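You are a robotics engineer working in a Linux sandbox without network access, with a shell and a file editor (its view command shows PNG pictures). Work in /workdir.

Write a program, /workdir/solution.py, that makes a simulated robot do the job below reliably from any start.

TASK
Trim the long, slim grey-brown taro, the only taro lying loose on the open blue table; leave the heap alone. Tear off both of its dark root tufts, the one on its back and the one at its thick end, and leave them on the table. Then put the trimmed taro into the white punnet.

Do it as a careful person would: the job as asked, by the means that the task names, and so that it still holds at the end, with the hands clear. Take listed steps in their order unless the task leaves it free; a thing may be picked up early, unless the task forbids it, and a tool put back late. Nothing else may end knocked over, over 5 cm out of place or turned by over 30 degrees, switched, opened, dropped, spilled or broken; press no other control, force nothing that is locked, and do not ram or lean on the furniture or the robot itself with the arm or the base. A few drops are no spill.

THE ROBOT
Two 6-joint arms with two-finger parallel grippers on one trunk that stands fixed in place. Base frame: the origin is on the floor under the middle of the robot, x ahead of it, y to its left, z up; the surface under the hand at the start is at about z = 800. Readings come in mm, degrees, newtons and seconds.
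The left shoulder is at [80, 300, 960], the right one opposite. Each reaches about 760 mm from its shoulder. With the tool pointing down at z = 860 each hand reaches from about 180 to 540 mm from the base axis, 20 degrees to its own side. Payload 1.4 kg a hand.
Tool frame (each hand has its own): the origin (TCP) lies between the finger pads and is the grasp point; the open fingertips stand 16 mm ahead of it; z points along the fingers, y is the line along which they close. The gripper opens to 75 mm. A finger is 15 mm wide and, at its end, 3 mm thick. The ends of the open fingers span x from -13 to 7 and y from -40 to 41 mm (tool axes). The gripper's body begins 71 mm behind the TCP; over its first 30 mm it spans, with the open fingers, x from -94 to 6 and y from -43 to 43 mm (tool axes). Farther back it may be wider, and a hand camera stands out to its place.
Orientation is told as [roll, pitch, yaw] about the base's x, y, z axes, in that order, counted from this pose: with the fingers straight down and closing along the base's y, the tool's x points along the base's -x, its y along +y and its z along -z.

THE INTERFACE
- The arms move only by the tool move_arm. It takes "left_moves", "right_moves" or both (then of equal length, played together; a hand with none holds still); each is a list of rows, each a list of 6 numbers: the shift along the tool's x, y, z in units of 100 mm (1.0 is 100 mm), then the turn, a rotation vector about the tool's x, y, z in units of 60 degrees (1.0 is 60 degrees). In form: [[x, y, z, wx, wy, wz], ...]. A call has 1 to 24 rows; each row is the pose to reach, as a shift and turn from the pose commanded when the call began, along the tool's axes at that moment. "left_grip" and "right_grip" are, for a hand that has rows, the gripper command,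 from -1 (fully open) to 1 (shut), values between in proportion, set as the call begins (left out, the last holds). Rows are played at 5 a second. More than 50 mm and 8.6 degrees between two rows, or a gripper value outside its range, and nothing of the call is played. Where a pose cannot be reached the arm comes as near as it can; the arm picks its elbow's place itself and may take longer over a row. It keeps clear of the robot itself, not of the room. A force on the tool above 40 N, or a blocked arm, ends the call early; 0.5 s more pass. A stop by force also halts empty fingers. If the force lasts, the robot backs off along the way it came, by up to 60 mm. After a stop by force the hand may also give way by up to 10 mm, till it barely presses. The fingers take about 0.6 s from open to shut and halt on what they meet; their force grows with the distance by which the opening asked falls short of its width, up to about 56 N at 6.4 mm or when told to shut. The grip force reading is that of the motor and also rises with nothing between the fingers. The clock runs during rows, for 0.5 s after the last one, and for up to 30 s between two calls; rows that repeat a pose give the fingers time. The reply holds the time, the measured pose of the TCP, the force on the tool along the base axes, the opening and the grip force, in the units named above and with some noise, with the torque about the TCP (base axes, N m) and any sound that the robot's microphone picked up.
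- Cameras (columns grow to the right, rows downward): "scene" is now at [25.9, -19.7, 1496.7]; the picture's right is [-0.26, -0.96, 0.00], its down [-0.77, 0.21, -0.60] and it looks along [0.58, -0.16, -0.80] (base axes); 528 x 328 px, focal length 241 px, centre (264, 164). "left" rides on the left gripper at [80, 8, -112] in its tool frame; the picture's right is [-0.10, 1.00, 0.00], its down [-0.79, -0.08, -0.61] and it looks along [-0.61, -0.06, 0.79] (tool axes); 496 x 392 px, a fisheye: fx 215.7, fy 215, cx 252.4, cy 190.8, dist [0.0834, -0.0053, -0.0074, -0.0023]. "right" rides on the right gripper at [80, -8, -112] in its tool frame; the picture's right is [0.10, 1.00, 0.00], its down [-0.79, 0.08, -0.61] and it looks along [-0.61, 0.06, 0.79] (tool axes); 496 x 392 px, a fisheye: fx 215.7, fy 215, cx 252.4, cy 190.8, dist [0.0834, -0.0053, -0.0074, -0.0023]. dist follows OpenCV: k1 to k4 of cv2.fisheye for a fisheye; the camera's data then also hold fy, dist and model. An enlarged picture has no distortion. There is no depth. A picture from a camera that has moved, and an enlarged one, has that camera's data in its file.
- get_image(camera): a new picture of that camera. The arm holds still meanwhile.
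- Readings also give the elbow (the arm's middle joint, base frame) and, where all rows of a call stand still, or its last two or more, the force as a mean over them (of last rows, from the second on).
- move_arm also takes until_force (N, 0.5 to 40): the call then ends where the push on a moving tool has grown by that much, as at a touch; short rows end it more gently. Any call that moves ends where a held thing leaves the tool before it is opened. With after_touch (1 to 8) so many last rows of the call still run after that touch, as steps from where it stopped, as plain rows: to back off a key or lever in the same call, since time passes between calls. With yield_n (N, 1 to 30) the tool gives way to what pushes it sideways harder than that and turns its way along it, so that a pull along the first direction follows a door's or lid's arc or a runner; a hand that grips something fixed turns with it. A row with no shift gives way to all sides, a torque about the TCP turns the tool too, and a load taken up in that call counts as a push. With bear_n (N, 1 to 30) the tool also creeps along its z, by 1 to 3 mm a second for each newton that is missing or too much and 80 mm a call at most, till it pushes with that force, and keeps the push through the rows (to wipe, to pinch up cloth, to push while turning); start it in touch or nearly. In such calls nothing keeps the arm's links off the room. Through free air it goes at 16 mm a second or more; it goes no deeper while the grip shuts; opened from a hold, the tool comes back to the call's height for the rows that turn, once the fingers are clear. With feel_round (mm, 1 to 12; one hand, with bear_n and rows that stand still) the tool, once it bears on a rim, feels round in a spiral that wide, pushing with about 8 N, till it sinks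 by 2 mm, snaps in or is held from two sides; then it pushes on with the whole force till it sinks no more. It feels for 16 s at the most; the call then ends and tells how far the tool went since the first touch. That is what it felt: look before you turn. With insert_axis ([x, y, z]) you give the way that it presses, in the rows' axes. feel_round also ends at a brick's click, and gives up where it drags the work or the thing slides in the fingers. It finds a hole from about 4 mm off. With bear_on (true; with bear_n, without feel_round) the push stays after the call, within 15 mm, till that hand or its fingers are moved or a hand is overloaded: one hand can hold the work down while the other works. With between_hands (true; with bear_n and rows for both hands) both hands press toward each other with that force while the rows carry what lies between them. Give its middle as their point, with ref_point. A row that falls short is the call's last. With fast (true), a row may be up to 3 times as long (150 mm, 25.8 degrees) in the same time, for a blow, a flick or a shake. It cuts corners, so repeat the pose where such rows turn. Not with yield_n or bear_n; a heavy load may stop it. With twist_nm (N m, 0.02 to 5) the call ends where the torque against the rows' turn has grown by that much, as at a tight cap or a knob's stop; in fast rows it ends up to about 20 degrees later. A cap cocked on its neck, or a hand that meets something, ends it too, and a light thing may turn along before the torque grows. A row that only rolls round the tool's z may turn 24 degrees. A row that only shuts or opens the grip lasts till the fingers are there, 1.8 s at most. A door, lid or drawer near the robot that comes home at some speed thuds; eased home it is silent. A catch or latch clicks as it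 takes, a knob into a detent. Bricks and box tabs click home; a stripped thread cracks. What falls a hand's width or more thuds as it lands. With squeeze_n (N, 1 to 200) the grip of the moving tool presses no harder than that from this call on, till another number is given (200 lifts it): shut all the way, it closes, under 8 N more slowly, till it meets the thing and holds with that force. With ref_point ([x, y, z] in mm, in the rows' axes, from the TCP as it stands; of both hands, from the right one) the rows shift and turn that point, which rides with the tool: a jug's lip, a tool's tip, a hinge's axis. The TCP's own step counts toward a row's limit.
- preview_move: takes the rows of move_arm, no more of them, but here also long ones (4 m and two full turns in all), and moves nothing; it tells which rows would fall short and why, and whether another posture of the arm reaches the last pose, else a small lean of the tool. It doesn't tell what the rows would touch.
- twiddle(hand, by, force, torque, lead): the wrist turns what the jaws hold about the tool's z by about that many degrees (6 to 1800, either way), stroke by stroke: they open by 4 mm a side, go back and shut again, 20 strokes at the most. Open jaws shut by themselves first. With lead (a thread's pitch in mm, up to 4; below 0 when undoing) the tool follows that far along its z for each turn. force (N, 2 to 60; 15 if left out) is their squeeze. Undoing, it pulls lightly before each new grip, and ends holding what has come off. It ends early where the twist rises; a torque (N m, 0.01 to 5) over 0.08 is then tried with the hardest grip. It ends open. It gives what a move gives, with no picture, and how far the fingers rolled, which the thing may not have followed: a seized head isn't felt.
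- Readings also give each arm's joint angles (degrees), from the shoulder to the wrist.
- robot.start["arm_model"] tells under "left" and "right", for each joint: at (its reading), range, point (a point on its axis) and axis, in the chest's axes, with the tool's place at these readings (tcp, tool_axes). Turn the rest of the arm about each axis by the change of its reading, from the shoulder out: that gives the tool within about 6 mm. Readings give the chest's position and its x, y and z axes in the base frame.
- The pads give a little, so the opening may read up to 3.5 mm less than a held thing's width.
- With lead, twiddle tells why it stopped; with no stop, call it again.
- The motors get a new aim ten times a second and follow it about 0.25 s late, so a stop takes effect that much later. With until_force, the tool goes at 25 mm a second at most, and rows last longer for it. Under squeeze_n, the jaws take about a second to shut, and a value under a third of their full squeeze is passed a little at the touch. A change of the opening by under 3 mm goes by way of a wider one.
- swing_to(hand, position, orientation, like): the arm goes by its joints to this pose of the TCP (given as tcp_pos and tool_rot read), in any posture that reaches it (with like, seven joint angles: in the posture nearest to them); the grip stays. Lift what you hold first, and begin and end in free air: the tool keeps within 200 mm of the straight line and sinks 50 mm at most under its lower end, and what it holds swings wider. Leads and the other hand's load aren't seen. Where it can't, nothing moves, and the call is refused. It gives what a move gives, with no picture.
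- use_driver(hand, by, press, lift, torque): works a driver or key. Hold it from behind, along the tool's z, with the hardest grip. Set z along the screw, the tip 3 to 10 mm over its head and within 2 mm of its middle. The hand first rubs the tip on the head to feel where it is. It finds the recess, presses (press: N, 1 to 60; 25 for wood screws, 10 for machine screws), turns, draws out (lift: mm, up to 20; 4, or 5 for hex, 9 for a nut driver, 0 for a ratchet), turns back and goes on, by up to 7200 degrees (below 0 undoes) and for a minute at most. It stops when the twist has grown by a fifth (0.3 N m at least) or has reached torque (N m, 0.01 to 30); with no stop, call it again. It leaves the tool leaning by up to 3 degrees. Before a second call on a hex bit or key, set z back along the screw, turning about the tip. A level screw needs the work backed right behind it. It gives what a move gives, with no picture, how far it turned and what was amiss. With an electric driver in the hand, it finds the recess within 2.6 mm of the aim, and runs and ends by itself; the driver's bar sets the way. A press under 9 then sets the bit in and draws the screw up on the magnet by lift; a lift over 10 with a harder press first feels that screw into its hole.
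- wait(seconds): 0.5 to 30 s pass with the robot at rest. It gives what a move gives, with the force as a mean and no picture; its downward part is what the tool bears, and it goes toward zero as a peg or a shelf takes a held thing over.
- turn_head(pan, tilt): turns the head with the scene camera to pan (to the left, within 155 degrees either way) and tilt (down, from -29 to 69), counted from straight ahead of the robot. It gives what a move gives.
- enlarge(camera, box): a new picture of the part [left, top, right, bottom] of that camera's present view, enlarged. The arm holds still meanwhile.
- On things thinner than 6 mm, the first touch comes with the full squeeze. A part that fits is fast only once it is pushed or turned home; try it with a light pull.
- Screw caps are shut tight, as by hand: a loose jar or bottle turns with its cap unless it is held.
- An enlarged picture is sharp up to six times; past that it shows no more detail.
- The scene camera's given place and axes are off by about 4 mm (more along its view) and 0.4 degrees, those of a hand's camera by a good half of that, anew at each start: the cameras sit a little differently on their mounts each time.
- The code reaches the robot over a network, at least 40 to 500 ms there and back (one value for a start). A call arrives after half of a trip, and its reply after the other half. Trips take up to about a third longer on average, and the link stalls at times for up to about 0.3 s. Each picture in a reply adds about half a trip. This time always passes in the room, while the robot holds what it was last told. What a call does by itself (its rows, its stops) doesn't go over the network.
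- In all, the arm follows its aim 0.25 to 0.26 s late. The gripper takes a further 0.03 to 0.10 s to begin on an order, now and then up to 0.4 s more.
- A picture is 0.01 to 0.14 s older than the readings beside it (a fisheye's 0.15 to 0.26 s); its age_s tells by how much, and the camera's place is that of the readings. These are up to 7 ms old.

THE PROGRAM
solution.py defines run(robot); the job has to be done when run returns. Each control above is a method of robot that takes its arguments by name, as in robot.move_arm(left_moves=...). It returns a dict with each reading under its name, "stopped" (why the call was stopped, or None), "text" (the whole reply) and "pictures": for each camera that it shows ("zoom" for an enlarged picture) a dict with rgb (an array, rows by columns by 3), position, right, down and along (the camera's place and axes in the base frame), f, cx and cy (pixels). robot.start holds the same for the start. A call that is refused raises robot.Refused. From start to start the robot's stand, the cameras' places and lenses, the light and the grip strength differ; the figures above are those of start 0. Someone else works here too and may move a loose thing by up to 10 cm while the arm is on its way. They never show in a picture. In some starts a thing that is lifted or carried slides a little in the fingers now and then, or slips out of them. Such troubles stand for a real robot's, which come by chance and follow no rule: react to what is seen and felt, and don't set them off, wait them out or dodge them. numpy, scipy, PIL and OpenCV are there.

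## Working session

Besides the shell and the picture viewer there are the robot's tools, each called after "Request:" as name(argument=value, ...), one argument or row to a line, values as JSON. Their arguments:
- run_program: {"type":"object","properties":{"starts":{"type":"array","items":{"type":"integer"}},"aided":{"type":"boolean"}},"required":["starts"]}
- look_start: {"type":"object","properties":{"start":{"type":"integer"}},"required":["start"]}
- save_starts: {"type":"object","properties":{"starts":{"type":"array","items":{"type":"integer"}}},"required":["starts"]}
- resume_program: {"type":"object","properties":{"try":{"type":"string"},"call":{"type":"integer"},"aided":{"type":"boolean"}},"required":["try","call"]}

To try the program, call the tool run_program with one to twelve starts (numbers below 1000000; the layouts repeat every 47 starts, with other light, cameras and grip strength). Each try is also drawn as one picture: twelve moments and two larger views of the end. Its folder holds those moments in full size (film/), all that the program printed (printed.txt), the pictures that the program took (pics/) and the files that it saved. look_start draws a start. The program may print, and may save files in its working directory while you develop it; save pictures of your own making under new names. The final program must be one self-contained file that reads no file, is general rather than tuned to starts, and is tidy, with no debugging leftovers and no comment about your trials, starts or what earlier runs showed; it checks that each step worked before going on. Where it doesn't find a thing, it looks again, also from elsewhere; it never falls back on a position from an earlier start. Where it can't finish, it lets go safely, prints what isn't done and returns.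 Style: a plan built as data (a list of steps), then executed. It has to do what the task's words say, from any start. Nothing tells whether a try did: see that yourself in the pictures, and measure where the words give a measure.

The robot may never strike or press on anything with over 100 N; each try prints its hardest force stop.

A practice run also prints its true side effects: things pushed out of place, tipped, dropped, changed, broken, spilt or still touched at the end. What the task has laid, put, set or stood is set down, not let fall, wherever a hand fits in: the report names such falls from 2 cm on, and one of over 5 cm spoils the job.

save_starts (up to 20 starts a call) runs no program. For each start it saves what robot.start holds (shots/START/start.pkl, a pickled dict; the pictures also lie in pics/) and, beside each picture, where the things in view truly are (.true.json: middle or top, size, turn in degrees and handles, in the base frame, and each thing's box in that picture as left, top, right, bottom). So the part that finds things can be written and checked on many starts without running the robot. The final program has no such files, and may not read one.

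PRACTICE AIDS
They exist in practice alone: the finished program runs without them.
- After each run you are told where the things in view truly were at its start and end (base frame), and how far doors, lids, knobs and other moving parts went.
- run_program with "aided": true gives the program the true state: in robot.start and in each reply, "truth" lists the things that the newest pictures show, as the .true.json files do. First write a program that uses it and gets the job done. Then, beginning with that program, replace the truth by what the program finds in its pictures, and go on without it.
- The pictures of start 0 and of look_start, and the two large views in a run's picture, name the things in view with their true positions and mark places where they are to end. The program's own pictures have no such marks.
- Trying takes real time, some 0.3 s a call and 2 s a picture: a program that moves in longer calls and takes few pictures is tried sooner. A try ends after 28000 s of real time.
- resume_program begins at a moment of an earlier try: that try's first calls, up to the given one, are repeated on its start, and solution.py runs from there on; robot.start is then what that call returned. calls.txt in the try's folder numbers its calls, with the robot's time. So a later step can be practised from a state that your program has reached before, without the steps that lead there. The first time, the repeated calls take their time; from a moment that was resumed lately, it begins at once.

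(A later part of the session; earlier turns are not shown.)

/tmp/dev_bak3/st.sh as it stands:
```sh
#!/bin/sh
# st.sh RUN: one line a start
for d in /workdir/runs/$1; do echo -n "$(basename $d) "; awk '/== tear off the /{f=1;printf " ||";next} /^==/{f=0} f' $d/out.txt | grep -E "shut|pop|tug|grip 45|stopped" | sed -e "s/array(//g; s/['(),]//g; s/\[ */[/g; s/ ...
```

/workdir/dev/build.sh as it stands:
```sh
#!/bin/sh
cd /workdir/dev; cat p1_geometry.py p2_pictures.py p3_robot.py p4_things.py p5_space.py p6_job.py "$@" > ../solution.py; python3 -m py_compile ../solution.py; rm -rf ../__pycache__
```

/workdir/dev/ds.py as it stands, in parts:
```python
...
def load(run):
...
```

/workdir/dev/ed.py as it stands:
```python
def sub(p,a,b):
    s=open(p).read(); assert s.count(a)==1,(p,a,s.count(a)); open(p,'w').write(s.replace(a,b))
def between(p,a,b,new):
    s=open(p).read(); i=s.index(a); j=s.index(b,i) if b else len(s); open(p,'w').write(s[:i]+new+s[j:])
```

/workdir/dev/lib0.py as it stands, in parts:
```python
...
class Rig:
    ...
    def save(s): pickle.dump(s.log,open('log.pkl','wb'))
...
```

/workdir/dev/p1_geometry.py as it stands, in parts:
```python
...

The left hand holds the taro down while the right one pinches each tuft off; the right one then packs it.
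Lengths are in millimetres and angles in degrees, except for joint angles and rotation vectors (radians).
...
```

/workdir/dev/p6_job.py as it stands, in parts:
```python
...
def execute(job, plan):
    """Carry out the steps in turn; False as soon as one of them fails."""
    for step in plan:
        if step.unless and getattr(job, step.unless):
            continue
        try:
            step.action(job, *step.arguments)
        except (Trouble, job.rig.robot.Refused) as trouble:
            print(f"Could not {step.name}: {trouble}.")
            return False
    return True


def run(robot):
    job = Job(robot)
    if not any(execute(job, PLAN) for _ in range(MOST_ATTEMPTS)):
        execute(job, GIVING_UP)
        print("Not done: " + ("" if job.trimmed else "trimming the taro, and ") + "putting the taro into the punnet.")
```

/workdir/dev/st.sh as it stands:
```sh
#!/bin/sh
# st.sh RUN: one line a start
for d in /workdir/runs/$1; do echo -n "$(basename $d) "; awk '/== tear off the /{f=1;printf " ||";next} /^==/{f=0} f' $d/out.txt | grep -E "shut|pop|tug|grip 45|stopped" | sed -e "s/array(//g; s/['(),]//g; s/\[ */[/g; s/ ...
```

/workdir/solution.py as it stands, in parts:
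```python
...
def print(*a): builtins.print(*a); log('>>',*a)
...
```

Request:
run_program(
  starts=[302,305,320,321,322,323,324,325,326,327,328,329],
  aided=true,
)

```text
start 302: the program ran to its end; ended at 199 s after 140 calls; force stops 0; side effects: none; picture: runs/061_start302/film.png
truly, at the start (base frame, mm): slim grey stray taro middle [507.0, 176.0, 817.0], turned -90.0 degrees; punnet middle [635.0, -30.0, 827.0], turned -90.0 degrees; right work glove middle [470.0, -346.0, 804.0], turned -94.0 degrees; top root tuft middle [508.0, 174.0, 845.0], turned -90.0 degrees; side root tuft middle [519.0, 141.0, 823.0], turned -90.0 degrees; left work glove middle [654.0, -345.0, 804.0], turned -87.0 degrees; mud cake middle [573.0, 563.0, 804.0], turned -80.0 degrees; scrubbing brush middle [797.0, 391.0, 842.0], turned -15.0 degrees; mud cake middle [467.0, 694.0, 805.0], turned -105.0 degrees; hand brush middle [820.0, -310.0, 839.0], turned -86.0 degrees
truly, at the end (base frame, mm): slim grey stray taro middle [651.0, -26.0, 821.0], turned -159.0 degrees; punnet middle [635.0, -30.0, 827.0], turned -90.0 degrees; right work glove middle [470.0, -346.0, 804.0], turned -94.0 degrees; top root tuft middle [399.0, -69.0, 807.0], turned -103.0 degrees; left work glove middle [654.0, -345.0, 804.0], turned -87.0 degrees; side root tuft middle [506.0, -42.0, 806.0], turned 120.0 degrees; mud cake middle [573.0, 563.0, 804.0], turned -80.0 degrees; scrubbing brush middle [797.0, 391.0, 842.0], turned -15.0 degrees; mud cake middle [467.0, 694.0, 805.0], turned -105.0 degrees; hand brush middle [820.0, -310.0, 839.0], turned -86.0 degrees
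truly, parts that move: kitchen scale tare button slides from 0 (shut) to 2 (open) mm: -0 at the start, -0 to -0 on the way, -0 at the end
The trimmed taro is in the punnet.

start 305: the program ran to its end; ended at 166 s after 147 calls; force stops 0; side effects: none; picture: runs/061_start305/film.png
truly, at the start (base frame, mm): slim grey stray taro middle [507.0, 76.0, 817.0], turned -90.0 degrees; punnet middle [635.0, -130.0, 827.0], turned -90.0 degrees; right work glove middle [470.0, -446.0, 804.0], turned -94.0 degrees; mud cake middle [573.0, 463.0, 804.0], turned -80.0 degrees; top root tuft middle [508.0, 74.0, 845.0], turned -90.0 degrees; side root tuft middle [519.0, 41.0, 823.0], turned -90.0 degrees; left work glove middle [654.0, -445.0, 804.0], turned -87.0 degrees; mud cake middle [467.0, 594.0, 805.0], turned -105.0 degrees; scrubbing brush middle [797.0, 291.0, 842.0], turned -15.0 degrees
truly, at the end (base frame, mm): slim grey stray taro middle [650.0, -120.0, 821.0], turned -172.0 degrees; punnet middle [635.0, -130.0, 827.0], turned -90.0 degrees; top root tuft middle [411.0, -146.0, 807.0], turned -114.0 degrees; right work glove middle [470.0, -446.0, 804.0], turned -94.0 degrees; side root tuft middle [528.0, -127.0, 806.0], turned 110.0 degrees; mud cake middle [573.0, 463.0, 804.0], turned -80.0 degrees; left work glove middle [654.0, -445.0, 804.0], turned -87.0 degrees; mud cake middle [467.0, 594.0, 805.0], turned -105.0 degrees; scrubbing brush middle [797.0, 291.0, 842.0], turned -15.0 degrees; hand brush middle [820.0, -410.0, 839.0], turned -86.0 degrees
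truly, parts that move: kitchen scale tare button slides from 0 (shut) to 2 (open) mm: -0 at the start, -0 to -0 on the way, -0 at the end
The trimmed taro is in the punnet.

start 320: the program ran to its end; ended at 156 s after 142 calls; force stops 0; side effects: none; picture: runs/061_start320/film.png
truly, at the start (base frame, mm): slim grey stray taro middle [507.0, 76.0, 817.0], turned -90.0 degrees; punnet middle [635.0, -130.0, 827.0], turned -90.0 degrees; right work glove middle [470.0, -446.0, 804.0], turned -94.0 degrees; top root tuft middle [508.0, 74.0, 845.0], turned -90.0 degrees; side root tuft middle [519.0, 41.0, 823.0], turned -90.0 degrees; left work glove middle [654.0, -445.0, 804.0], turned -87.0 degrees; mud cake middle [467.0, 594.0, 805.0], turned -105.0 degrees; scrubbing brush middle [797.0, 291.0, 842.0], turned -15.0 degrees; hand brush middle [820.0, -410.0, 839.0], turned -86.0 degrees
truly, at the end (base frame, mm): slim grey stray taro middle [648.0, -129.0, 821.0], turned -172.0 degrees; punnet middle [635.0, -130.0, 827.0], turned -90.0 degrees; right work glove middle [470.0, -446.0, 804.0], turned -94.0 degrees; top root tuft middle [413.0, -143.0, 807.0], turned -91.0 degrees; side root tuft middle [516.0, -126.0, 806.0], turned 94.0 degrees; mud cake middle [573.0, 463.0, 804.0], turned -80.0 degrees; left work glove middle [654.0, -445.0, 804.0], turned -87.0 degrees; mud cake middle [467.0, 594.0, 805.0], turned -105.0 degrees; scrubbing brush middle [797.0, 291.0, 842.0], turned -15.0 degrees
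truly, parts that move: kitchen scale tare button slides from 0 (shut) to 2 (open) mm: -0 at the start, -0 to -0 on the way, -0 at the end
The trimmed taro is in the punnet.

start 321: the program ran to its end; ended at 197 s after 134 calls; force stops 0; side effects: none; picture: runs/061_start321/film.png
truly, at the start (base frame, mm): slim grey stray taro middle [457.0, 126.0, 817.0], turned -90.0 degrees; punnet middle [585.0, -80.0, 827.0], turned -90.0 degrees; right work glove middle [420.0, -396.0, 804.0], turned -94.0 degrees; top root tuft middle [458.0, 124.0, 845.0], turned -90.0 degrees; side root tuft middle [469.0, 91.0, 823.0], turned -90.0 degrees; left work glove middle [604.0, -395.0, 804.0], turned -87.0 degrees; mud cake middle [523.0, 513.0, 804.0], turned -80.0 degrees; scrubbing brush middle [747.0, 341.0, 842.0], turned -15.0 degrees; mud cake middle [417.0, 644.0, 805.0], turned -105.0 degrees; hand brush middle [770.0, -360.0, 839.0], turned -86.0 degrees
truly, at the end (base frame, mm): slim grey stray taro middle [603.0, -72.0, 821.0], turned -166.0 degrees; punnet middle [586.0, -80.0, 827.0], turned -90.0 degrees; right work glove middle [420.0, -396.0, 804.0], turned -94.0 degrees; left work glove middle [604.0, -395.0, 804.0], turned -87.0 degrees; side root tuft middle [459.0, -77.0, 810.0], turned -120.0 degrees; top root tuft middle [359.0, -68.0, 807.0], turned -105.0 degrees; mud cake middle [523.0, 513.0, 804.0], turned -80.0 degrees; scrubbing brush middle [747.0, 341.0, 842.0], turned -15.0 degrees; mud cake middle [417.0, 644.0, 805.0], turned -105.0 degrees; hand brush middle [770.0, -360.0, 839.0], turned -86.0 degrees
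truly, parts that move: kitchen scale tare button slides from 0 (shut) to 2 (open) mm: -0 at the start, -0 to -0 on the way, -0 at the end
The trimmed taro is in the punnet.

start 322: the program ran to its end; ended at 178 s after 144 calls; force stops 0; side effects: none; picture: runs/061_start322/film.png
truly, at the start (base frame, mm): slim grey stray taro middle [557.0, 126.0, 817.0], turned -90.0 degrees; punnet middle [685.0, -80.0, 827.0], turned -90.0 degrees; right work glove middle [520.0, -396.0, 804.0], turned -94.0 degrees; top root tuft middle [558.0, 124.0, 845.0], turned -90.0 degrees; side root tuft middle [569.0, 91.0, 823.0], turned -90.0 degrees; mud cake middle [623.0, 513.0, 804.0], turned -80.0 degrees; left work glove middle [704.0, -395.0, 804.0], turned -87.0 degrees; mud cake middle [517.0, 644.0, 805.0], turned -105.0 degrees
truly, at the end (base frame, mm): slim grey stray taro middle [703.0, -77.0, 821.0], turned -170.0 degrees; punnet middle [686.0, -80.0, 827.0], turned -90.0 degrees; right work glove middle [520.0, -396.0, 804.0], turned -94.0 degrees; side root tuft middle [483.0, -98.0, 806.0], turned 137.0 degrees; top root tuft middle [456.0, -53.0, 807.0], turned -98.0 degrees; mud cake middle [623.0, 513.0, 804.0], turned -80.0 degrees; left work glove middle [704.0, -395.0, 804.0], turned -87.0 degrees; mud cake middle [517.0, 644.0, 805.0], turned -105.0 degrees
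truly, parts that move: kitchen scale tare button slides from 0 (shut) to 2 (open) mm: -0 at the start, -0 to -0 on the way, -0 at the end
The trimmed taro is in the punnet.

start 323: the program ran to its end; ended at 201 s after 142 calls; force stops 0; side effects: none; picture: runs/061_start323/film.png
truly, at the start (base frame, mm): slim grey stray taro middle [507.0, 76.0, 817.0], turned -90.0 degrees; punnet middle [635.0, -130.0, 827.0], turned -90.0 degrees; right work glove middle [470.0, -446.0, 804.0], turned -94.0 degrees; mud cake middle [573.0, 463.0, 804.0], turned -80.0 degrees; top root tuft middle [508.0, 74.0, 845.0], turned -90.0 degrees; side root tuft middle [519.0, 41.0, 823.0], turned -90.0 degrees; left work glove middle [654.0, -445.0, 804.0], turned -87.0 degrees; mud cake middle [467.0, 594.0, 805.0], turned -105.0 degrees; scrubbing brush middle [797.0, 291.0, 842.0], turned -15.0 degrees
truly, at the end (base frame, mm): slim grey stray taro middle [652.0, -129.0, 821.0], turned -168.0 degrees; punnet middle [635.0, -130.0, 827.0], turned -90.0 degrees; right work glove middle [470.0, -446.0, 804.0], turned -94.0 degrees; top root tuft middle [408.0, -114.0, 807.0], turned -108.0 degrees; side root tuft middle [483.0, -94.0, 806.0], turned 130.0 degrees; mud cake middle [573.0, 463.0, 804.0], turned -80.0 degrees; left work glove middle [654.0, -445.0, 804.0], turned -87.0 degrees; mud cake middle [467.0, 594.0, 805.0], turned -105.0 degrees; scrubbing brush middle [797.0, 291.0, 842.0], turned -15.0 degrees
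truly, parts that move: kitchen scale tare button slides from 0 (shut) to 2 (open) mm: -0 at the start, -0 to -0 on the way, -0 at the end
The trimmed taro is in the punnet.

start 324: the program ran to its end; ended at 190 s after 142 calls; force stops 0; side effects: none; picture: runs/061_start324/film.png
truly, at the start (base frame, mm): slim grey stray taro middle [557.0, 126.0, 817.0], turned -90.0 degrees; punnet middle [685.0, -80.0, 827.0], turned -90.0 degrees; right work glove middle [520.0, -396.0, 804.0], turned -94.0 degrees; top root tuft middle [558.0, 124.0, 845.0], turned -90.0 degrees; side root tuft middle [569.0, 91.0, 823.0], turned -90.0 degrees; left work glove middle [704.0, -395.0, 804.0], turned -87.0 degrees; mud cake middle [623.0, 513.0, 804.0], turned -80.0 degrees; mud cake middle [517.0, 644.0, 805.0], turned -105.0 degrees
truly, at the end (base frame, mm): slim grey stray taro middle [699.0, -77.0, 821.0], turned -167.0 degrees; punnet middle [685.0, -80.0, 827.0], turned -90.0 degrees; right work glove middle [520.0, -396.0, 804.0], turned -94.0 degrees; side root tuft middle [497.0, -176.0, 807.0], turned -161.0 degrees; top root tuft middle [456.0, -105.0, 807.0], turned -100.0 degrees; mud cake middle [623.0, 513.0, 804.0], turned -80.0 degrees; left work glove middle [704.0, -395.0, 804.0], turned -87.0 degrees; mud cake middle [517.0, 644.0, 805.0], turned -105.0 degrees
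truly, parts that move: kitchen scale tare button slides from 0 (shut) to 2 (open) mm: -0 at the start, -0 to -0 on the way, -0 at the end
The trimmed taro is in the punnet.

start 325: the program ran to its end; ended at 174 s after 135 calls; force stops 0; side effects: none; picture: runs/061_start325/film.png
truly, at the start (base frame, mm): slim grey stray taro middle [507.0, 76.0, 817.0], turned -90.0 degrees; punnet middle [635.0, -130.0, 827.0], turned -90.0 degrees; right work glove middle [470.0, -446.0, 804.0], turned -94.0 degrees; mud cake middle [573.0, 463.0, 804.0], turned -80.0 degrees; top root tuft middle [508.0, 74.0, 845.0], turned -90.0 degrees; side root tuft middle [519.0, 41.0, 823.0], turned -90.0 degrees; left work glove middle [654.0, -445.0, 804.0], turned -87.0 degrees; mud cake middle [467.0, 594.0, 805.0], turned -105.0 degrees; scrubbing brush middle [797.0, 291.0, 842.0], turned -15.0 degrees; hand brush middle [820.0, -410.0, 839.0], turned -86.0 degrees
truly, at the end (base frame, mm): slim grey stray taro middle [649.0, -128.0, 821.0], turned -172.0 degrees; punnet middle [635.0, -130.0, 827.0], turned -90.0 degrees; right work glove middle [470.0, -446.0, 804.0], turned -94.0 degrees; top root tuft middle [390.0, -145.0, 807.0], turned -96.0 degrees; side root tuft middle [485.0, -101.0, 809.0], turned 96.0 degrees; mud cake middle [573.0, 463.0, 804.0], turned -80.0 degrees; left work glove middle [654.0, -445.0, 804.0], turned -87.0 degrees; mud cake middle [467.0, 594.0, 805.0], turned -105.0 degrees; scrubbing brush middle [797.0, 291.0, 842.0], turned -15.0 degrees; hand brush middle [820.0, -410.0, 839.0], turned -86.0 degrees
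truly, parts that move: kitchen scale tare button slides from 0 (shut) to 2 (open) mm: -0 at the start, -0 to -0 on the way, -0 at the end
The trimmed taro is in the punnet.

start 326: the program ran to its end; ended at 152 s after 145 calls; force stops 0; side effects: none; picture: runs/061_start326/film.png
truly, at the start (base frame, mm): slim grey stray taro middle [557.0, 126.0, 817.0], turned -90.0 degrees; punnet middle [685.0, -80.0, 827.0], turned -90.0 degrees; right work glove middle [520.0, -396.0, 804.0], turned -94.0 degrees; top root tuft middle [558.0, 124.0, 845.0], turned -90.0 degrees; side root tuft middle [569.0, 91.0, 823.0], turned -90.0 degrees; mud cake middle [623.0, 513.0, 804.0], turned -80.0 degrees; left work glove middle [704.0, -395.0, 804.0], turned -87.0 degrees; mud cake middle [517.0, 644.0, 805.0], turned -105.0 degrees; scrubbing brush middle [847.0, 341.0, 842.0], turned -15.0 degrees
truly, at the end (base frame, mm): slim grey stray taro middle [700.0, -77.0, 821.0], turned -170.0 degrees; punnet middle [685.0, -80.0, 827.0], turned -90.0 degrees; right work glove middle [520.0, -396.0, 804.0], turned -94.0 degrees; side root tuft middle [510.0, -148.0, 806.0], turned 74.0 degrees; top root tuft middle [466.0, -98.0, 807.0], turned -110.0 degrees; mud cake middle [623.0, 513.0, 804.0], turned -80.0 degrees; left work glove middle [704.0, -395.0, 804.0], turned -87.0 degrees; mud cake middle [517.0, 644.0, 805.0], turned -105.0 degrees; scrubbing brush middle [847.0, 341.0, 842.0], turned -15.0 degrees
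truly, parts that move: kitchen scale tare button slides from 0 (shut) to 2 (open) mm: -0 at the start, -0 to -0 on the way, -0 at the end
The trimmed taro is in the punnet.

start 327: the program ran to its end; ended at 199 s after 153 calls; force stops 0; side effects: none; picture: runs/061_start327/film.png
truly, at the start (base frame, mm): slim grey stray taro middle [507.0, 76.0, 817.0], turned -90.0 degrees; punnet middle [635.0, -130.0, 827.0], turned -90.0 degrees; right work glove middle [470.0, -446.0, 804.0], turned -94.0 degrees; mud cake middle [573.0, 463.0, 804.0], turned -80.0 degrees; top root tuft middle [508.0, 74.0, 845.0], turned -90.0 degrees; side root tuft middle [519.0, 41.0, 823.0], turned -90.0 degrees; left work glove middle [654.0, -445.0, 804.0], turned -87.0 degrees; mud cake middle [467.0, 594.0, 805.0], turned -105.0 degrees; scrubbing brush middle [797.0, 291.0, 842.0], turned -15.0 degrees; hand brush middle [820.0, -410.0, 839.0], turned -86.0 degrees
truly, at the end (base frame, mm): slim grey stray taro middle [648.0, -130.0, 821.0], turned -172.0 degrees; punnet middle [635.0, -130.0, 827.0], turned -90.0 degrees; right work glove middle [470.0, -446.0, 804.0], turned -94.0 degrees; top root tuft middle [392.0, -114.0, 807.0], turned -93.0 degrees; side root tuft middle [470.0, -118.0, 811.0], turned -110.0 degrees; mud cake middle [573.0, 463.0, 804.0], turned -80.0 degrees; left work glove middle [654.0, -445.0, 804.0], turned -87.0 degrees; mud cake middle [467.0, 594.0, 805.0], turned -105.0 degrees; scrubbing brush middle [797.0, 291.0, 842.0], turned -15.0 degrees; hand brush middle [820.0, -410.0, 839.0], turned -86.0 degrees
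truly, parts that move: kitchen scale tare button slides from 0 (shut) to 2 (open) mm: -0 at the start, -0 to -0 on the way, -0 at the end
The trimmed taro is in the punnet.

start 328: the program ran to its end; ended at 159 s after 143 calls; force stops 0; side effects: none; picture: runs/061_start328/film.png
truly, at the start (base frame, mm): slim grey stray taro middle [507.0, 76.0, 817.0], turned -90.0 degrees; punnet middle [635.0, -130.0, 827.0], turned -90.0 degrees; right work glove middle [470.0, -446.0, 804.0], turned -94.0 degrees; mud cake middle [573.0, 463.0, 804.0], turned -80.0 degrees; top root tuft middle [508.0, 74.0, 845.0], turned -90.0 degrees; side root tuft middle [519.0, 41.0, 823.0], turned -90.0 degrees; left work glove middle [654.0, -445.0, 804.0], turned -87.0 degrees; mud cake middle [467.0, 594.0, 805.0], turned -105.0 degrees; scrubbing brush middle [797.0, 291.0, 842.0], turned -15.0 degrees; hand brush middle [820.0, -410.0, 839.0], turned -86.0 degrees
truly, at the end (base frame, mm): slim grey stray taro middle [648.0, -129.0, 821.0], turned -170.0 degrees; punnet middle [635.0, -130.0, 827.0], turned -90.0 degrees; right work glove middle [470.0, -446.0, 804.0], turned -94.0 degrees; top root tuft middle [401.0, -108.0, 807.0], turned -105.0 degrees; side root tuft middle [492.0, -91.0, 806.0], turned 131.0 degrees; mud cake middle [573.0, 463.0, 804.0], turned -80.0 degrees; left work glove middle [654.0, -445.0, 804.0], turned -87.0 degrees; mud cake middle [467.0, 594.0, 805.0], turned -105.0 degrees; scrubbing brush middle [797.0, 291.0, 842.0], turned -15.0 degrees; hand brush middle [820.0, -410.0, 839.0], turned -86.0 degrees
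truly, parts that move: kitchen scale tare button slides from 0 (shut) to 2 (open) mm: -0 at the start, -0 to -0 on the way, -0 at the end
The trimmed taro is in the punnet.

start 329: the program ran to its end; ended at 141 s after 134 calls; force stops 0; side effects: none; picture: runs/061_start329/film.png
truly, at the start (base frame, mm): slim grey stray taro middle [507.0, 126.0, 817.0], turned -90.0 degrees; punnet middle [635.0, -80.0, 827.0], turned -90.0 degrees; right work glove middle [470.0, -396.0, 804.0], turned -94.0 degrees; top root tuft middle [508.0, 124.0, 845.0], turned -90.0 degrees; side root tuft middle [519.0, 91.0, 823.0], turned -90.0 degrees; left work glove middle [654.0, -395.0, 804.0], turned -87.0 degrees; mud cake middle [573.0, 513.0, 804.0], turned -80.0 degrees; mud cake middle [467.0, 644.0, 805.0], turned -105.0 degrees; scrubbing brush middle [797.0, 341.0, 842.0], turned -15.0 degrees; hand brush middle [820.0, -360.0, 839.0], turned -86.0 degrees
truly, at the end (base frame, mm): slim grey stray taro middle [654.0, -73.0, 821.0], turned -167.0 degrees; punnet middle [637.0, -79.0, 827.0], turned -90.0 degrees; right work glove middle [470.0, -396.0, 804.0], turned -94.0 degrees; top root tuft middle [389.0, -70.0, 807.0], turned -128.0 degrees; left work glove middle [654.0, -395.0, 804.0], turned -87.0 degrees; side root tuft middle [504.0, -46.0, 806.0], turned 120.0 degrees; mud cake middle [573.0, 513.0, 804.0], turned -80.0 degrees; mud cake middle [467.0, 644.0, 805.0], turned -105.0 degrees; scrubbing brush middle [797.0, 341.0, 842.0], turned -15.0 degrees; hand brush middle [820.0, -360.0, 839.0], turned -86.0 degrees
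truly, parts that move: kitchen scale tare button slides from 0 (shut) to 2 (open) mm: -0 at the start, -0 to -0 on the way, -0 at the end
The trimmed taro is in the punnet.
```

```bash
cd /workdir/dev; ./st.sh '061_*' | cut -c1-220
```

```text
061_start302  G22.4 pop t20.8@848 G20.8 laid pop G21.4 laid [17.5 40.4 stops 0
061_start305  G20.5 pop t20.5@852 G20.5 laid pop G21.3 laid [ 8.5 45.3 stops 0
061_start320  pop G20.1 laid pop G21.4 laid [ 8.7 45.1 stops 0
061_start321  pop G20.5 laid pop G21.4 laid [15.5 45.2 stops 0
061_start322  pop G19.2 laid pop G21.3 laid [11. 32.8 stops 0
061_start323  pop G20.4 laid pop G21.4 laid [ 9.1 45.2 stops 0
061_start324  pop G21.1 laid pop G18.9 laid [11.6 40.1 stops 0
061_start325  pop G20.5 laid pop G20.8 laid [ 8.5 44.9 stops 0
061_start326  G20.9 pop t20.9@864 G20.9 laid pop G21.5 laid [12.1 33.4 stops 0
061_start327  pop G20.6 laid pop G21.6 laid [ 8.5 45.6 stops 0
061_start328  pop G21.1 laid pop G21.3 laid [ 9.2 45.2 stops 0
061_start329  pop G20.6 laid pop G19.2 laid [13.3 45.1 stops 0
```

```bash
cd /workdir/dev && python3 - <<'EOF'
from ed import *
sub('p6_job.py','''        except (Trouble, job.rig.robot.Refused) as trouble:
''','''        except (Trouble, np.linalg.LinAlgError, job.rig.robot.Refused) as trouble:
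''')
sub('p6_job.py','''        print("Not done: " + ("" if job.trimmed else "trimming the taro, and ") + "putting the taro into the punnet.")
''','''        parts = {"trimming the taro": job.trimmed, "putting the taro into the punnet": job.packed,
                 "checking the result": False}
        print(f"Not done: {', '.join(part for part, done in parts.items() if not done)}.")
''')
sub('p1_geometry.py','''while the right one pinches each tuft off; the right one then packs it.''','''while the right one twists each tuft off; the right one then packs it.''')
EOF
./build.sh && cd .. && awk 'length>120{print FILENAME":"NR": "length}' solution.py; grep -nE "open\(|pickle|truth|import " solution.py; tail -48 solution.py; rm -rf /tmp/dev_bak3; cp -r dev /tmp/dev_bak3; md5sum solution.py
```

```text
6:import itertools
7:from collections import namedtuple
9:import cv2
10:import numpy as np
11:from scipy.optimize import least_squares
12:from scipy.spatial import cKDTree
13:from scipy.spatial.transform import Rotation
        if len(self.space.loose_tufts) < 2:
            print(f"Not seen on the table: {2 - len(self.space.loose_tufts)} of the two tufts.")
        print("The trimmed taro is in the punnet.")


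# ------------------------------------------------------------------ the plan

# After trouble the plan starts over; a step is left out once the job has reached the state named by unless.
Step = namedtuple("Step", "name action arguments unless", defaults=((), None))

PLAN = [
    Step("survey the table", Job.survey),
    Step("hold the taro", Job.hold, unless="trimmed"),
    Step("present the tufts", Job.present, unless="trimmed"),
    Step("tear off the back tuft", Job.tear, ["back"], "trimmed"),
    Step("check the back", Job.confirm, ["back"], "trimmed"),
    Step("present the end tuft", Job.present, unless="trimmed"),
    Step("tear off the end tuft", Job.tear, ["end"], "trimmed"),
    Step("check the thick end", Job.confirm, ["end"], "trimmed"),
    Step("let go of the taro", Job.release, unless="trimmed"),
    Step("pick the taro up", Job.pick_up, unless="packed"),
    Step("put the taro into the punnet", Job.pack, unless="packed"),
    Step("check the result", Job.verify),
]
GIVING_UP = [Step("let go and draw back", Job.withdraw)]
MOST_ATTEMPTS = 10


def execute(job, plan):
    """Carry out the steps in turn; False as soon as one of them fails."""
    for step in plan:
        if step.unless and getattr(job, step.unless):
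            continue
        try:
            step.action(job, *step.arguments)
        except (Trouble, np.linalg.LinAlgError, job.rig.robot.Refused) as trouble:
            print(f"Could not {step.name}: {trouble}.")
            return False
    return True


def run(robot):
    job = Job(robot)
    if not any(execute(job, PLAN) for _ in range(MOST_ATTEMPTS)):
        execute(job, GIVING_UP)
        parts = {"trimming the taro": job.trimmed, "putting the taro into the punnet": job.packed,
                 "checking the result": False}
        print(f"Not done: {', '.join(part for part, done in parts.items() if not done)}.")
69b3607215ad393f8ef115b43827a05c  solution.py
```

Request:
run_program(
  starts=[1400,2401,3402,4403,5404,6405,7406,8407,9408,10409,11410,12411],
)

```text
start 1400: the program ran to its end; ended at 157 s after 152 calls; force stops 0; side effects: none; picture: runs/062_start1400/film.png
truly, at the start (base frame, mm): slim grey stray taro middle [557.0, 126.0, 817.0], turned -90.0 degrees; punnet middle [685.0, -80.0, 827.0], turned -90.0 degrees; right work glove middle [520.0, -396.0, 804.0], turned -94.0 degrees; top root tuft middle [558.0, 124.0, 845.0], turned -90.0 degrees; side root tuft middle [569.0, 91.0, 823.0], turned -90.0 degrees; mud cake middle [623.0, 513.0, 804.0], turned -80.0 degrees; left work glove middle [704.0, -395.0, 804.0], turned -87.0 degrees; mud cake middle [517.0, 644.0, 805.0], turned -105.0 degrees
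truly, at the end (base frame, mm): slim grey stray taro middle [706.0, -68.0, 821.0], turned -165.0 degrees; punnet middle [686.0, -80.0, 827.0], turned -90.0 degrees; right work glove middle [520.0, -396.0, 804.0], turned -94.0 degrees; side root tuft middle [506.0, -159.0, 811.0], turned -93.0 degrees; top root tuft middle [455.0, -101.0, 807.0], turned -113.0 degrees; mud cake middle [623.0, 513.0, 804.0], turned -80.0 degrees; left work glove middle [704.0, -395.0, 804.0], turned -87.0 degrees; mud cake middle [517.0, 644.0, 805.0], turned -105.0 degrees
truly, parts that move: kitchen scale tare button slides from 0 (shut) to 2 (open) mm: -0 at the start, -0 to -0 on the way, -0 at the end
The trimmed taro is in the punnet.

start 2401: the program ran to its end; ended at 156 s after 151 calls; force stops 0; side effects: none; picture: runs/062_start2401/film.png
truly, at the start (base frame, mm): slim grey stray taro middle [557.0, 126.0, 817.0], turned -90.0 degrees; punnet middle [685.0, -80.0, 827.0], turned -90.0 degrees; right work glove middle [520.0, -396.0, 804.0], turned -94.0 degrees; top root tuft middle [558.0, 124.0, 845.0], turned -90.0 degrees; side root tuft middle [569.0, 91.0, 823.0], turned -90.0 degrees; mud cake middle [623.0, 513.0, 804.0], turned -80.0 degrees; left work glove middle [704.0, -395.0, 804.0], turned -87.0 degrees; mud cake middle [517.0, 644.0, 805.0], turned -105.0 degrees; scrubbing brush middle [847.0, 341.0, 842.0], turned -15.0 degrees
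truly, at the end (base frame, mm): slim grey stray taro middle [701.0, -71.0, 821.0], turned -171.0 degrees; punnet middle [685.0, -80.0, 827.0], turned -90.0 degrees; side root tuft middle [490.0, -185.0, 806.0], turned 130.0 degrees; right work glove middle [520.0, -396.0, 804.0], turned -94.0 degrees; top root tuft middle [461.0, -135.0, 807.0], turned -96.0 degrees; mud cake middle [623.0, 513.0, 804.0], turned -80.0 degrees; left work glove middle [704.0, -395.0, 804.0], turned -87.0 degrees; mud cake middle [517.0, 644.0, 805.0], turned -105.0 degrees; scrubbing brush middle [847.0, 341.0, 842.0], turned -15.0 degrees
truly, parts that move: kitchen scale tare button slides from 0 (shut) to 2 (open) mm: -0 at the start, -0 to -0 on the way, -0 at the end
The trimmed taro is in the punnet.

start 3402: the program ran to its end; ended at 162 s after 135 calls; force stops 0; side effects: none; picture: runs/062_start3402/film.png
truly, at the start (base frame, mm): slim grey stray taro middle [507.0, 126.0, 817.0], turned -90.0 degrees; punnet middle [635.0, -80.0, 827.0], turned -90.0 degrees; right work glove middle [470.0, -396.0, 804.0], turned -94.0 degrees; top root tuft middle [508.0, 124.0, 845.0], turned -90.0 degrees; side root tuft middle [519.0, 91.0, 823.0], turned -90.0 degrees; left work glove middle [654.0, -395.0, 804.0], turned -87.0 degrees; mud cake middle [573.0, 513.0, 804.0], turned -80.0 degrees; mud cake middle [467.0, 644.0, 805.0], turned -105.0 degrees; scrubbing brush middle [797.0, 341.0, 842.0], turned -15.0 degrees; hand brush middle [820.0, -360.0, 839.0], turned -86.0 degrees
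truly, at the end (base frame, mm): slim grey stray taro middle [645.0, -78.0, 821.0], turned -163.0 degrees; punnet middle [635.0, -80.0, 827.0], turned -90.0 degrees; right work glove middle [470.0, -396.0, 804.0], turned -94.0 degrees; top root tuft middle [399.0, -60.0, 807.0], turned -116.0 degrees; left work glove middle [654.0, -395.0, 804.0], turned -87.0 degrees; mud cake middle [573.0, 513.0, 804.0], turned -80.0 degrees; side root tuft middle [502.0, -33.0, 806.0], turned 124.0 degrees; mud cake middle [467.0, 644.0, 805.0], turned -105.0 degrees; scrubbing brush middle [797.0, 341.0, 842.0], turned -15.0 degrees; hand brush middle [820.0, -360.0, 839.0], turned -86.0 degrees
truly, parts that move: kitchen scale tare button slides from 0 (shut) to 2 (open) mm: -0 at the start, -0 to -0 on the way, -0 at the end
The trimmed taro is in the punnet.

start 4403: the program ran to its end; ended at 135 s after 134 calls; force stops 0; side effects: none; picture: runs/062_start4403/film.png
truly, at the start (base frame, mm): slim grey stray taro middle [457.0, 126.0, 817.0], turned -90.0 degrees; punnet middle [585.0, -80.0, 827.0], turned -90.0 degrees; right work glove middle [420.0, -396.0, 804.0], turned -94.0 degrees; top root tuft middle [458.0, 124.0, 845.0], turned -90.0 degrees; side root tuft middle [469.0, 91.0, 823.0], turned -90.0 degrees; left work glove middle [604.0, -395.0, 804.0], turned -87.0 degrees; mud cake middle [523.0, 513.0, 804.0], turned -80.0 degrees; mud cake middle [417.0, 644.0, 805.0], turned -105.0 degrees; scrubbing brush middle [747.0, 341.0, 842.0], turned -15.0 degrees; hand brush middle [770.0, -360.0, 839.0], turned -86.0 degrees
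truly, at the end (base frame, mm): slim grey stray taro middle [598.0, -68.0, 821.0], turned -165.0 degrees; punnet middle [586.0, -79.0, 827.0], turned -90.0 degrees; right work glove middle [420.0, -396.0, 804.0], turned -94.0 degrees; left work glove middle [604.0, -395.0, 804.0], turned -87.0 degrees; mud cake middle [523.0, 513.0, 804.0], turned -80.0 degrees; top root tuft middle [359.0, -49.0, 807.0], turned -94.0 degrees; side root tuft middle [479.0, -38.0, 806.0], turned 124.0 degrees; mud cake middle [417.0, 644.0, 805.0], turned -105.0 degrees; scrubbing brush middle [747.0, 341.0, 842.0], turned -15.0 degrees; hand brush middle [770.0, -360.0, 839.0], turned -86.0 degrees
truly, parts that move: kitchen scale tare button slides from 0 (shut) to 2 (open) mm: -0 at the start, -0 to -0 on the way, -0 at the end
The trimmed taro is in the punnet.

start 5404: the program ran to its end; ended at 160 s after 143 calls; force stops 0; side effects: none; picture: runs/062_start5404/film.png
truly, at the start (base frame, mm): slim grey stray taro middle [507.0, 76.0, 817.0], turned -90.0 degrees; punnet middle [635.0, -130.0, 827.0], turned -90.0 degrees; right work glove middle [470.0, -446.0, 804.0], turned -94.0 degrees; top root tuft middle [508.0, 74.0, 845.0], turned -90.0 degrees; mud cake middle [573.0, 463.0, 804.0], turned -80.0 degrees; side root tuft middle [519.0, 41.0, 823.0], turned -90.0 degrees; left work glove middle [654.0, -445.0, 804.0], turned -87.0 degrees; mud cake middle [467.0, 594.0, 805.0], turned -105.0 degrees; scrubbing brush middle [797.0, 291.0, 842.0], turned -15.0 degrees; hand brush middle [820.0, -410.0, 839.0], turned -86.0 degrees
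truly, at the end (base frame, mm): slim grey stray taro middle [649.0, -130.0, 821.0], turned -172.0 degrees; punnet middle [635.0, -130.0, 827.0], turned -90.0 degrees; top root tuft middle [399.0, -137.0, 807.0], turned -110.0 degrees; right work glove middle [470.0, -446.0, 804.0], turned -94.0 degrees; side root tuft middle [487.0, -131.0, 811.0], turned -102.0 degrees; mud cake middle [573.0, 463.0, 804.0], turned -80.0 degrees; left work glove middle [654.0, -445.0, 804.0], turned -87.0 degrees; mud cake middle [467.0, 594.0, 805.0], turned -105.0 degrees; scrubbing brush middle [797.0, 291.0, 842.0], turned -15.0 degrees; hand brush middle [820.0, -410.0, 839.0], turned -86.0 degrees
truly, parts that move: kitchen scale tare button slides from 0 (shut) to 2 (open) mm: -0 at the start, -0 to -0 on the way, -0 at the end
The trimmed taro is in the punnet.

start 6405: the program ran to its end; ended at 144 s after 141 calls; force stops 0; side effects: none; picture: runs/062_start6405/film.png
truly, at the start (base frame, mm): slim grey stray taro middle [457.0, 76.0, 817.0], turned -90.0 degrees; punnet middle [585.0, -130.0, 827.0], turned -90.0 degrees; right work glove middle [420.0, -446.0, 804.0], turned -94.0 degrees; mud cake middle [523.0, 463.0, 804.0], turned -80.0 degrees; top root tuft middle [458.0, 74.0, 845.0], turned -90.0 degrees; left work glove middle [604.0, -445.0, 804.0], turned -87.0 degrees; side root tuft middle [469.0, 41.0, 823.0], turned -90.0 degrees; mud cake middle [417.0, 594.0, 805.0], turned -105.0 degrees; scrubbing brush middle [747.0, 291.0, 842.0], turned -15.0 degrees; hand brush middle [770.0, -410.0, 839.0], turned -86.0 degrees; muddy taro middle [804.0, 480.0, 818.0], turned -50.0 degrees
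truly, at the end (base frame, mm): slim grey stray taro middle [595.0, -123.0, 821.0], turned -171.0 degrees; punnet middle [585.0, -130.0, 827.0], turned -90.0 degrees; right work glove middle [420.0, -446.0, 804.0], turned -94.0 degrees; top root tuft middle [341.0, -115.0, 807.0], turned -99.0 degrees; mud cake middle [523.0, 463.0, 804.0], turned -80.0 degrees; side root tuft middle [458.0, -76.0, 806.0], turned 113.0 degrees; left work glove middle [604.0, -445.0, 804.0], turned -87.0 degrees; mud cake middle [417.0, 594.0, 805.0], turned -105.0 degrees; scrubbing brush middle [747.0, 291.0, 842.0], turned -15.0 degrees; hand brush middle [770.0, -410.0, 839.0], turned -86.0 degrees
truly, parts that move: kitchen scale tare button slides from 0 (shut) to 2 (open) mm: -0 at the start, -0 to -0 on the way, -0 at the end
The trimmed taro is in the punnet.

start 7406: the program ran to its end; ended at 204 s after 136 calls; force stops 0; side effects: none; picture: runs/062_start7406/film.png
truly, at the start (base frame, mm): slim grey stray taro middle [457.0, 126.0, 817.0], turned -90.0 degrees; punnet middle [585.0, -80.0, 827.0], turned -90.0 degrees; right work glove middle [420.0, -396.0, 804.0], turned -94.0 degrees; top root tuft middle [458.0, 124.0, 845.0], turned -90.0 degrees; side root tuft middle [469.0, 91.0, 823.0], turned -90.0 degrees; left work glove middle [604.0, -395.0, 804.0], turned -87.0 degrees; mud cake middle [523.0, 513.0, 804.0], turned -80.0 degrees; scrubbing brush middle [747.0, 341.0, 842.0], turned -15.0 degrees; mud cake middle [417.0, 644.0, 805.0], turned -105.0 degrees; hand brush middle [770.0, -360.0, 839.0], turned -86.0 degrees
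truly, at the end (base frame, mm): slim grey stray taro middle [604.0, -71.0, 821.0], turned -166.0 degrees; punnet middle [586.0, -80.0, 827.0], turned -90.0 degrees; right work glove middle [420.0, -396.0, 804.0], turned -94.0 degrees; left work glove middle [604.0, -395.0, 804.0], turned -87.0 degrees; top root tuft middle [353.0, -73.0, 807.0], turned -107.0 degrees; mud cake middle [523.0, 513.0, 804.0], turned -80.0 degrees; side root tuft middle [452.0, -46.0, 806.0], turned 130.0 degrees; scrubbing brush middle [747.0, 341.0, 842.0], turned -15.0 degrees; mud cake middle [417.0, 644.0, 805.0], turned -105.0 degrees; hand brush middle [770.0, -360.0, 839.0], turned -86.0 degrees
truly, parts that move: kitchen scale tare button slides from 0 (shut) to 2 (open) mm: -0 at the start, -0 to -0 on the way, -0 at the end
The trimmed taro is in the punnet.

start 8407: the program ran to its end; ended at 171 s after 149 calls; force stops 0; side effects: none; picture: runs/062_start8407/film.png
truly, at the start (base frame, mm): slim grey stray taro middle [507.0, 76.0, 817.0], turned -90.0 degrees; punnet middle [635.0, -130.0, 827.0], turned -90.0 degrees; right work glove middle [470.0, -446.0, 804.0], turned -94.0 degrees; top root tuft middle [508.0, 74.0, 845.0], turned -90.0 degrees; side root tuft middle [519.0, 41.0, 823.0], turned -90.0 degrees; left work glove middle [654.0, -445.0, 804.0], turned -87.0 degrees; mud cake middle [467.0, 594.0, 805.0], turned -105.0 degrees; scrubbing brush middle [797.0, 291.0, 842.0], turned -15.0 degrees; hand brush middle [820.0, -410.0, 839.0], turned -86.0 degrees
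truly, at the end (base frame, mm): slim grey stray taro middle [655.0, -125.0, 821.0], turned -175.0 degrees; punnet middle [637.0, -129.0, 827.0], turned -90.0 degrees; right work glove middle [470.0, -446.0, 804.0], turned -94.0 degrees; top root tuft middle [417.0, -101.0, 807.0], turned -101.0 degrees; side root tuft middle [505.0, -83.0, 806.0], turned 130.0 degrees; mud cake middle [573.0, 463.0, 804.0], turned -80.0 degrees; left work glove middle [654.0, -445.0, 804.0], turned -87.0 degrees; mud cake middle [467.0, 594.0, 805.0], turned -105.0 degrees; scrubbing brush middle [797.0, 291.0, 842.0], turned -15.0 degrees; hand brush middle [820.0, -410.0, 839.0], turned -86.0 degrees
truly, parts that move: kitchen scale tare button slides from 0 (shut) to 2 (open) mm: -0 at the start, -0 to -0 on the way, -0 at the end
The trimmed taro is in the punnet.

start 9408: the program ran to its end; ended at 158 s after 126 calls; force stops 0; side effects: none; picture: runs/062_start9408/film.png
truly, at the start (base frame, mm): slim grey stray taro middle [507.0, 176.0, 817.0], turned -90.0 degrees; punnet middle [635.0, -30.0, 827.0], turned -90.0 degrees; right work glove middle [470.0, -346.0, 804.0], turned -94.0 degrees; top root tuft middle [508.0, 174.0, 845.0], turned -90.0 degrees; side root tuft middle [519.0, 141.0, 823.0], turned -90.0 degrees; left work glove middle [654.0, -345.0, 804.0], turned -87.0 degrees; mud cake middle [573.0, 563.0, 804.0], turned -80.0 degrees; mud cake middle [467.0, 694.0, 805.0], turned -105.0 degrees; scrubbing brush middle [797.0, 391.0, 842.0], turned -15.0 degrees; hand brush middle [820.0, -310.0, 839.0], turned -86.0 degrees
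truly, at the end (base frame, mm): slim grey stray taro middle [654.0, -21.0, 821.0], turned -163.0 degrees; punnet middle [638.0, -29.0, 827.0], turned -90.0 degrees; right work glove middle [470.0, -346.0, 804.0], turned -94.0 degrees; left work glove middle [654.0, -345.0, 804.0], turned -87.0 degrees; top root tuft middle [395.0, -27.0, 807.0], turned -141.0 degrees; side root tuft middle [498.0, -13.0, 806.0], turned 89.0 degrees; mud cake middle [573.0, 563.0, 804.0], turned -80.0 degrees; mud cake middle [467.0, 694.0, 805.0], turned -105.0 degrees; scrubbing brush middle [797.0, 391.0, 842.0], turned -15.0 degrees; hand brush middle [820.0, -310.0, 839.0], turned -86.0 degrees
truly, parts that move: kitchen scale tare button slides from 0 (shut) to 2 (open) mm: -0 at the start, -0 to -0 on the way, -0 at the end
The trimmed taro is in the punnet.

start 10409: the program ran to its end; ended at 172 s after 144 calls; force stops 0; side effects: none; picture: runs/062_start10409/film.png
truly, at the start (base frame, mm): slim grey stray taro middle [557.0, 126.0, 817.0], turned -90.0 degrees; punnet middle [685.0, -80.0, 827.0], turned -90.0 degrees; right work glove middle [520.0, -396.0, 804.0], turned -94.0 degrees; top root tuft middle [558.0, 124.0, 845.0], turned -90.0 degrees; side root tuft middle [569.0, 91.0, 823.0], turned -90.0 degrees; mud cake middle [623.0, 513.0, 804.0], turned -80.0 degrees; left work glove middle [704.0, -395.0, 804.0], turned -87.0 degrees; mud cake middle [517.0, 644.0, 805.0], turned -105.0 degrees
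truly, at the end (base frame, mm): slim grey stray taro middle [701.0, -77.0, 821.0], turned -169.0 degrees; punnet middle [685.0, -80.0, 827.0], turned -90.0 degrees; right work glove middle [520.0, -396.0, 804.0], turned -94.0 degrees; top root tuft middle [460.0, -136.0, 807.0], turned -98.0 degrees; side root tuft middle [524.0, -171.0, 806.0], turned 112.0 degrees; mud cake middle [623.0, 513.0, 804.0], turned -80.0 degrees; left work glove middle [704.0, -395.0, 804.0], turned -87.0 degrees; scrubbing brush middle [847.0, 341.0, 842.0], turned -15.0 degrees
truly, parts that move: kitchen scale tare button slides from 0 (shut) to 2 (open) mm: -0 at the start, -0 to -0 on the way, -0 at the end
The trimmed taro is in the punnet.

start 11410: the program ran to its end; ended at 214 s after 140 calls; force stops 0; side effects: none; picture: runs/062_start11410/film.png
truly, at the start (base frame, mm): slim grey stray taro middle [457.0, 126.0, 817.0], turned -90.0 degrees; punnet middle [585.0, -80.0, 827.0], turned -90.0 degrees; right work glove middle [420.0, -396.0, 804.0], turned -94.0 degrees; top root tuft middle [458.0, 124.0, 845.0], turned -90.0 degrees; side root tuft middle [469.0, 91.0, 823.0], turned -90.0 degrees; left work glove middle [604.0, -395.0, 804.0], turned -87.0 degrees; mud cake middle [523.0, 513.0, 804.0], turned -80.0 degrees; scrubbing brush middle [747.0, 341.0, 842.0], turned -15.0 degrees; mud cake middle [417.0, 644.0, 805.0], turned -105.0 degrees; hand brush middle [770.0, -360.0, 839.0], turned -86.0 degrees
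truly, at the end (base frame, mm): slim grey stray taro middle [597.0, -79.0, 821.0], turned -169.0 degrees; punnet middle [585.0, -80.0, 827.0], turned -90.0 degrees; right work glove middle [420.0, -396.0, 804.0], turned -94.0 degrees; left work glove middle [604.0, -395.0, 804.0], turned -87.0 degrees; top root tuft middle [355.0, -77.0, 807.0], turned -100.0 degrees; mud cake middle [523.0, 513.0, 804.0], turned -80.0 degrees; side root tuft middle [458.0, -45.0, 806.0], turned 119.0 degrees; scrubbing brush middle [747.0, 341.0, 842.0], turned -15.0 degrees; mud cake middle [417.0, 644.0, 805.0], turned -105.0 degrees; hand brush middle [770.0, -360.0, 839.0], turned -86.0 degrees
truly, parts that move: kitchen scale tare button slides from 0 (shut) to 2 (open) mm: -0 at the start, -0 to -0 on the way, -0 at the end
The trimmed taro is in the punnet.

start 12411: the program ran to its end; ended at 161 s after 141 calls; force stops 0; side effects: none; picture: runs/062_start12411/film.png
truly, at the start (base frame, mm): slim grey stray taro middle [457.0, 126.0, 817.0], turned -90.0 degrees; punnet middle [585.0, -80.0, 827.0], turned -90.0 degrees; right work glove middle [420.0, -396.0, 804.0], turned -94.0 degrees; top root tuft middle [458.0, 124.0, 845.0], turned -90.0 degrees; side root tuft middle [469.0, 91.0, 823.0], turned -90.0 degrees; left work glove middle [604.0, -395.0, 804.0], turned -87.0 degrees; mud cake middle [523.0, 513.0, 804.0], turned -80.0 degrees; scrubbing brush middle [747.0, 341.0, 842.0], turned -15.0 degrees; mud cake middle [417.0, 644.0, 805.0], turned -105.0 degrees; hand brush middle [770.0, -360.0, 839.0], turned -86.0 degrees
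truly, at the end (base frame, mm): slim grey stray taro middle [596.0, -79.0, 821.0], turned -169.0 degrees; punnet middle [585.0, -80.0, 827.0], turned -90.0 degrees; right work glove middle [420.0, -396.0, 804.0], turned -94.0 degrees; left work glove middle [604.0, -395.0, 804.0], turned -87.0 degrees; top root tuft middle [357.0, -68.0, 807.0], turned -106.0 degrees; mud cake middle [523.0, 513.0, 804.0], turned -80.0 degrees; side root tuft middle [468.0, -40.0, 806.0], turned 103.0 degrees; scrubbing brush middle [747.0, 341.0, 842.0], turned -15.0 degrees; mud cake middle [417.0, 644.0, 805.0], turned -105.0 degrees; hand brush middle [770.0, -360.0, 839.0], turned -86.0 degrees
truly, parts that move: kitchen scale tare button slides from 0 (shut) to 2 (open) mm: -0 at the start, -0 to -0 on the way, -0 at the end
The trimmed taro is in the punnet.
```

```bash
cd /workdir; ls runs/062_start9408/pics | tail -6; python3 - <<'EOF'
import glob,os
from PIL import Image, ImageDraw
ds=sorted(glob.glob('/workdir/runs/062_*'),key=lambda d:int(d.split('start')[1]))
M=Image.new('RGB',(4*340,3*270))
for i,d in enumerate(ds):
    z=sorted(glob.glob(d+'/pics/*zoom*.png'))
    # the widest of the last enlargements shows the whole work area
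    import json
    best=min(z[-8:],key=lambda p: json.load(open(p[:-4]+'.json')).get('f',1e9))
    im=Image.open(best).convert('RGB'); w,h=im.size
    im=im.crop((int(w*.3),int(h*.08),int(w*.95),int(h*.75))).resize((340,270),Image.LANCZOS)
    ImageDraw.Draw(im).text((4,4),os.path.basename(d),fill='yellow')
    M.paste(im,(340*(i%4),270*(i//4)))
M.save('/tmp/ends.png')
EOF
md5sum solution.py runs/062_start9408/solution.py
```

```text
146_zoom.json
146_zoom.png
147_zoom.json
147_zoom.png
148_zoom.json
148_zoom.png
69b3607215ad393f8ef115b43827a05c  solution.py
69b3607215ad393f8ef115b43827a05c  runs/062_start9408/solution.py
```

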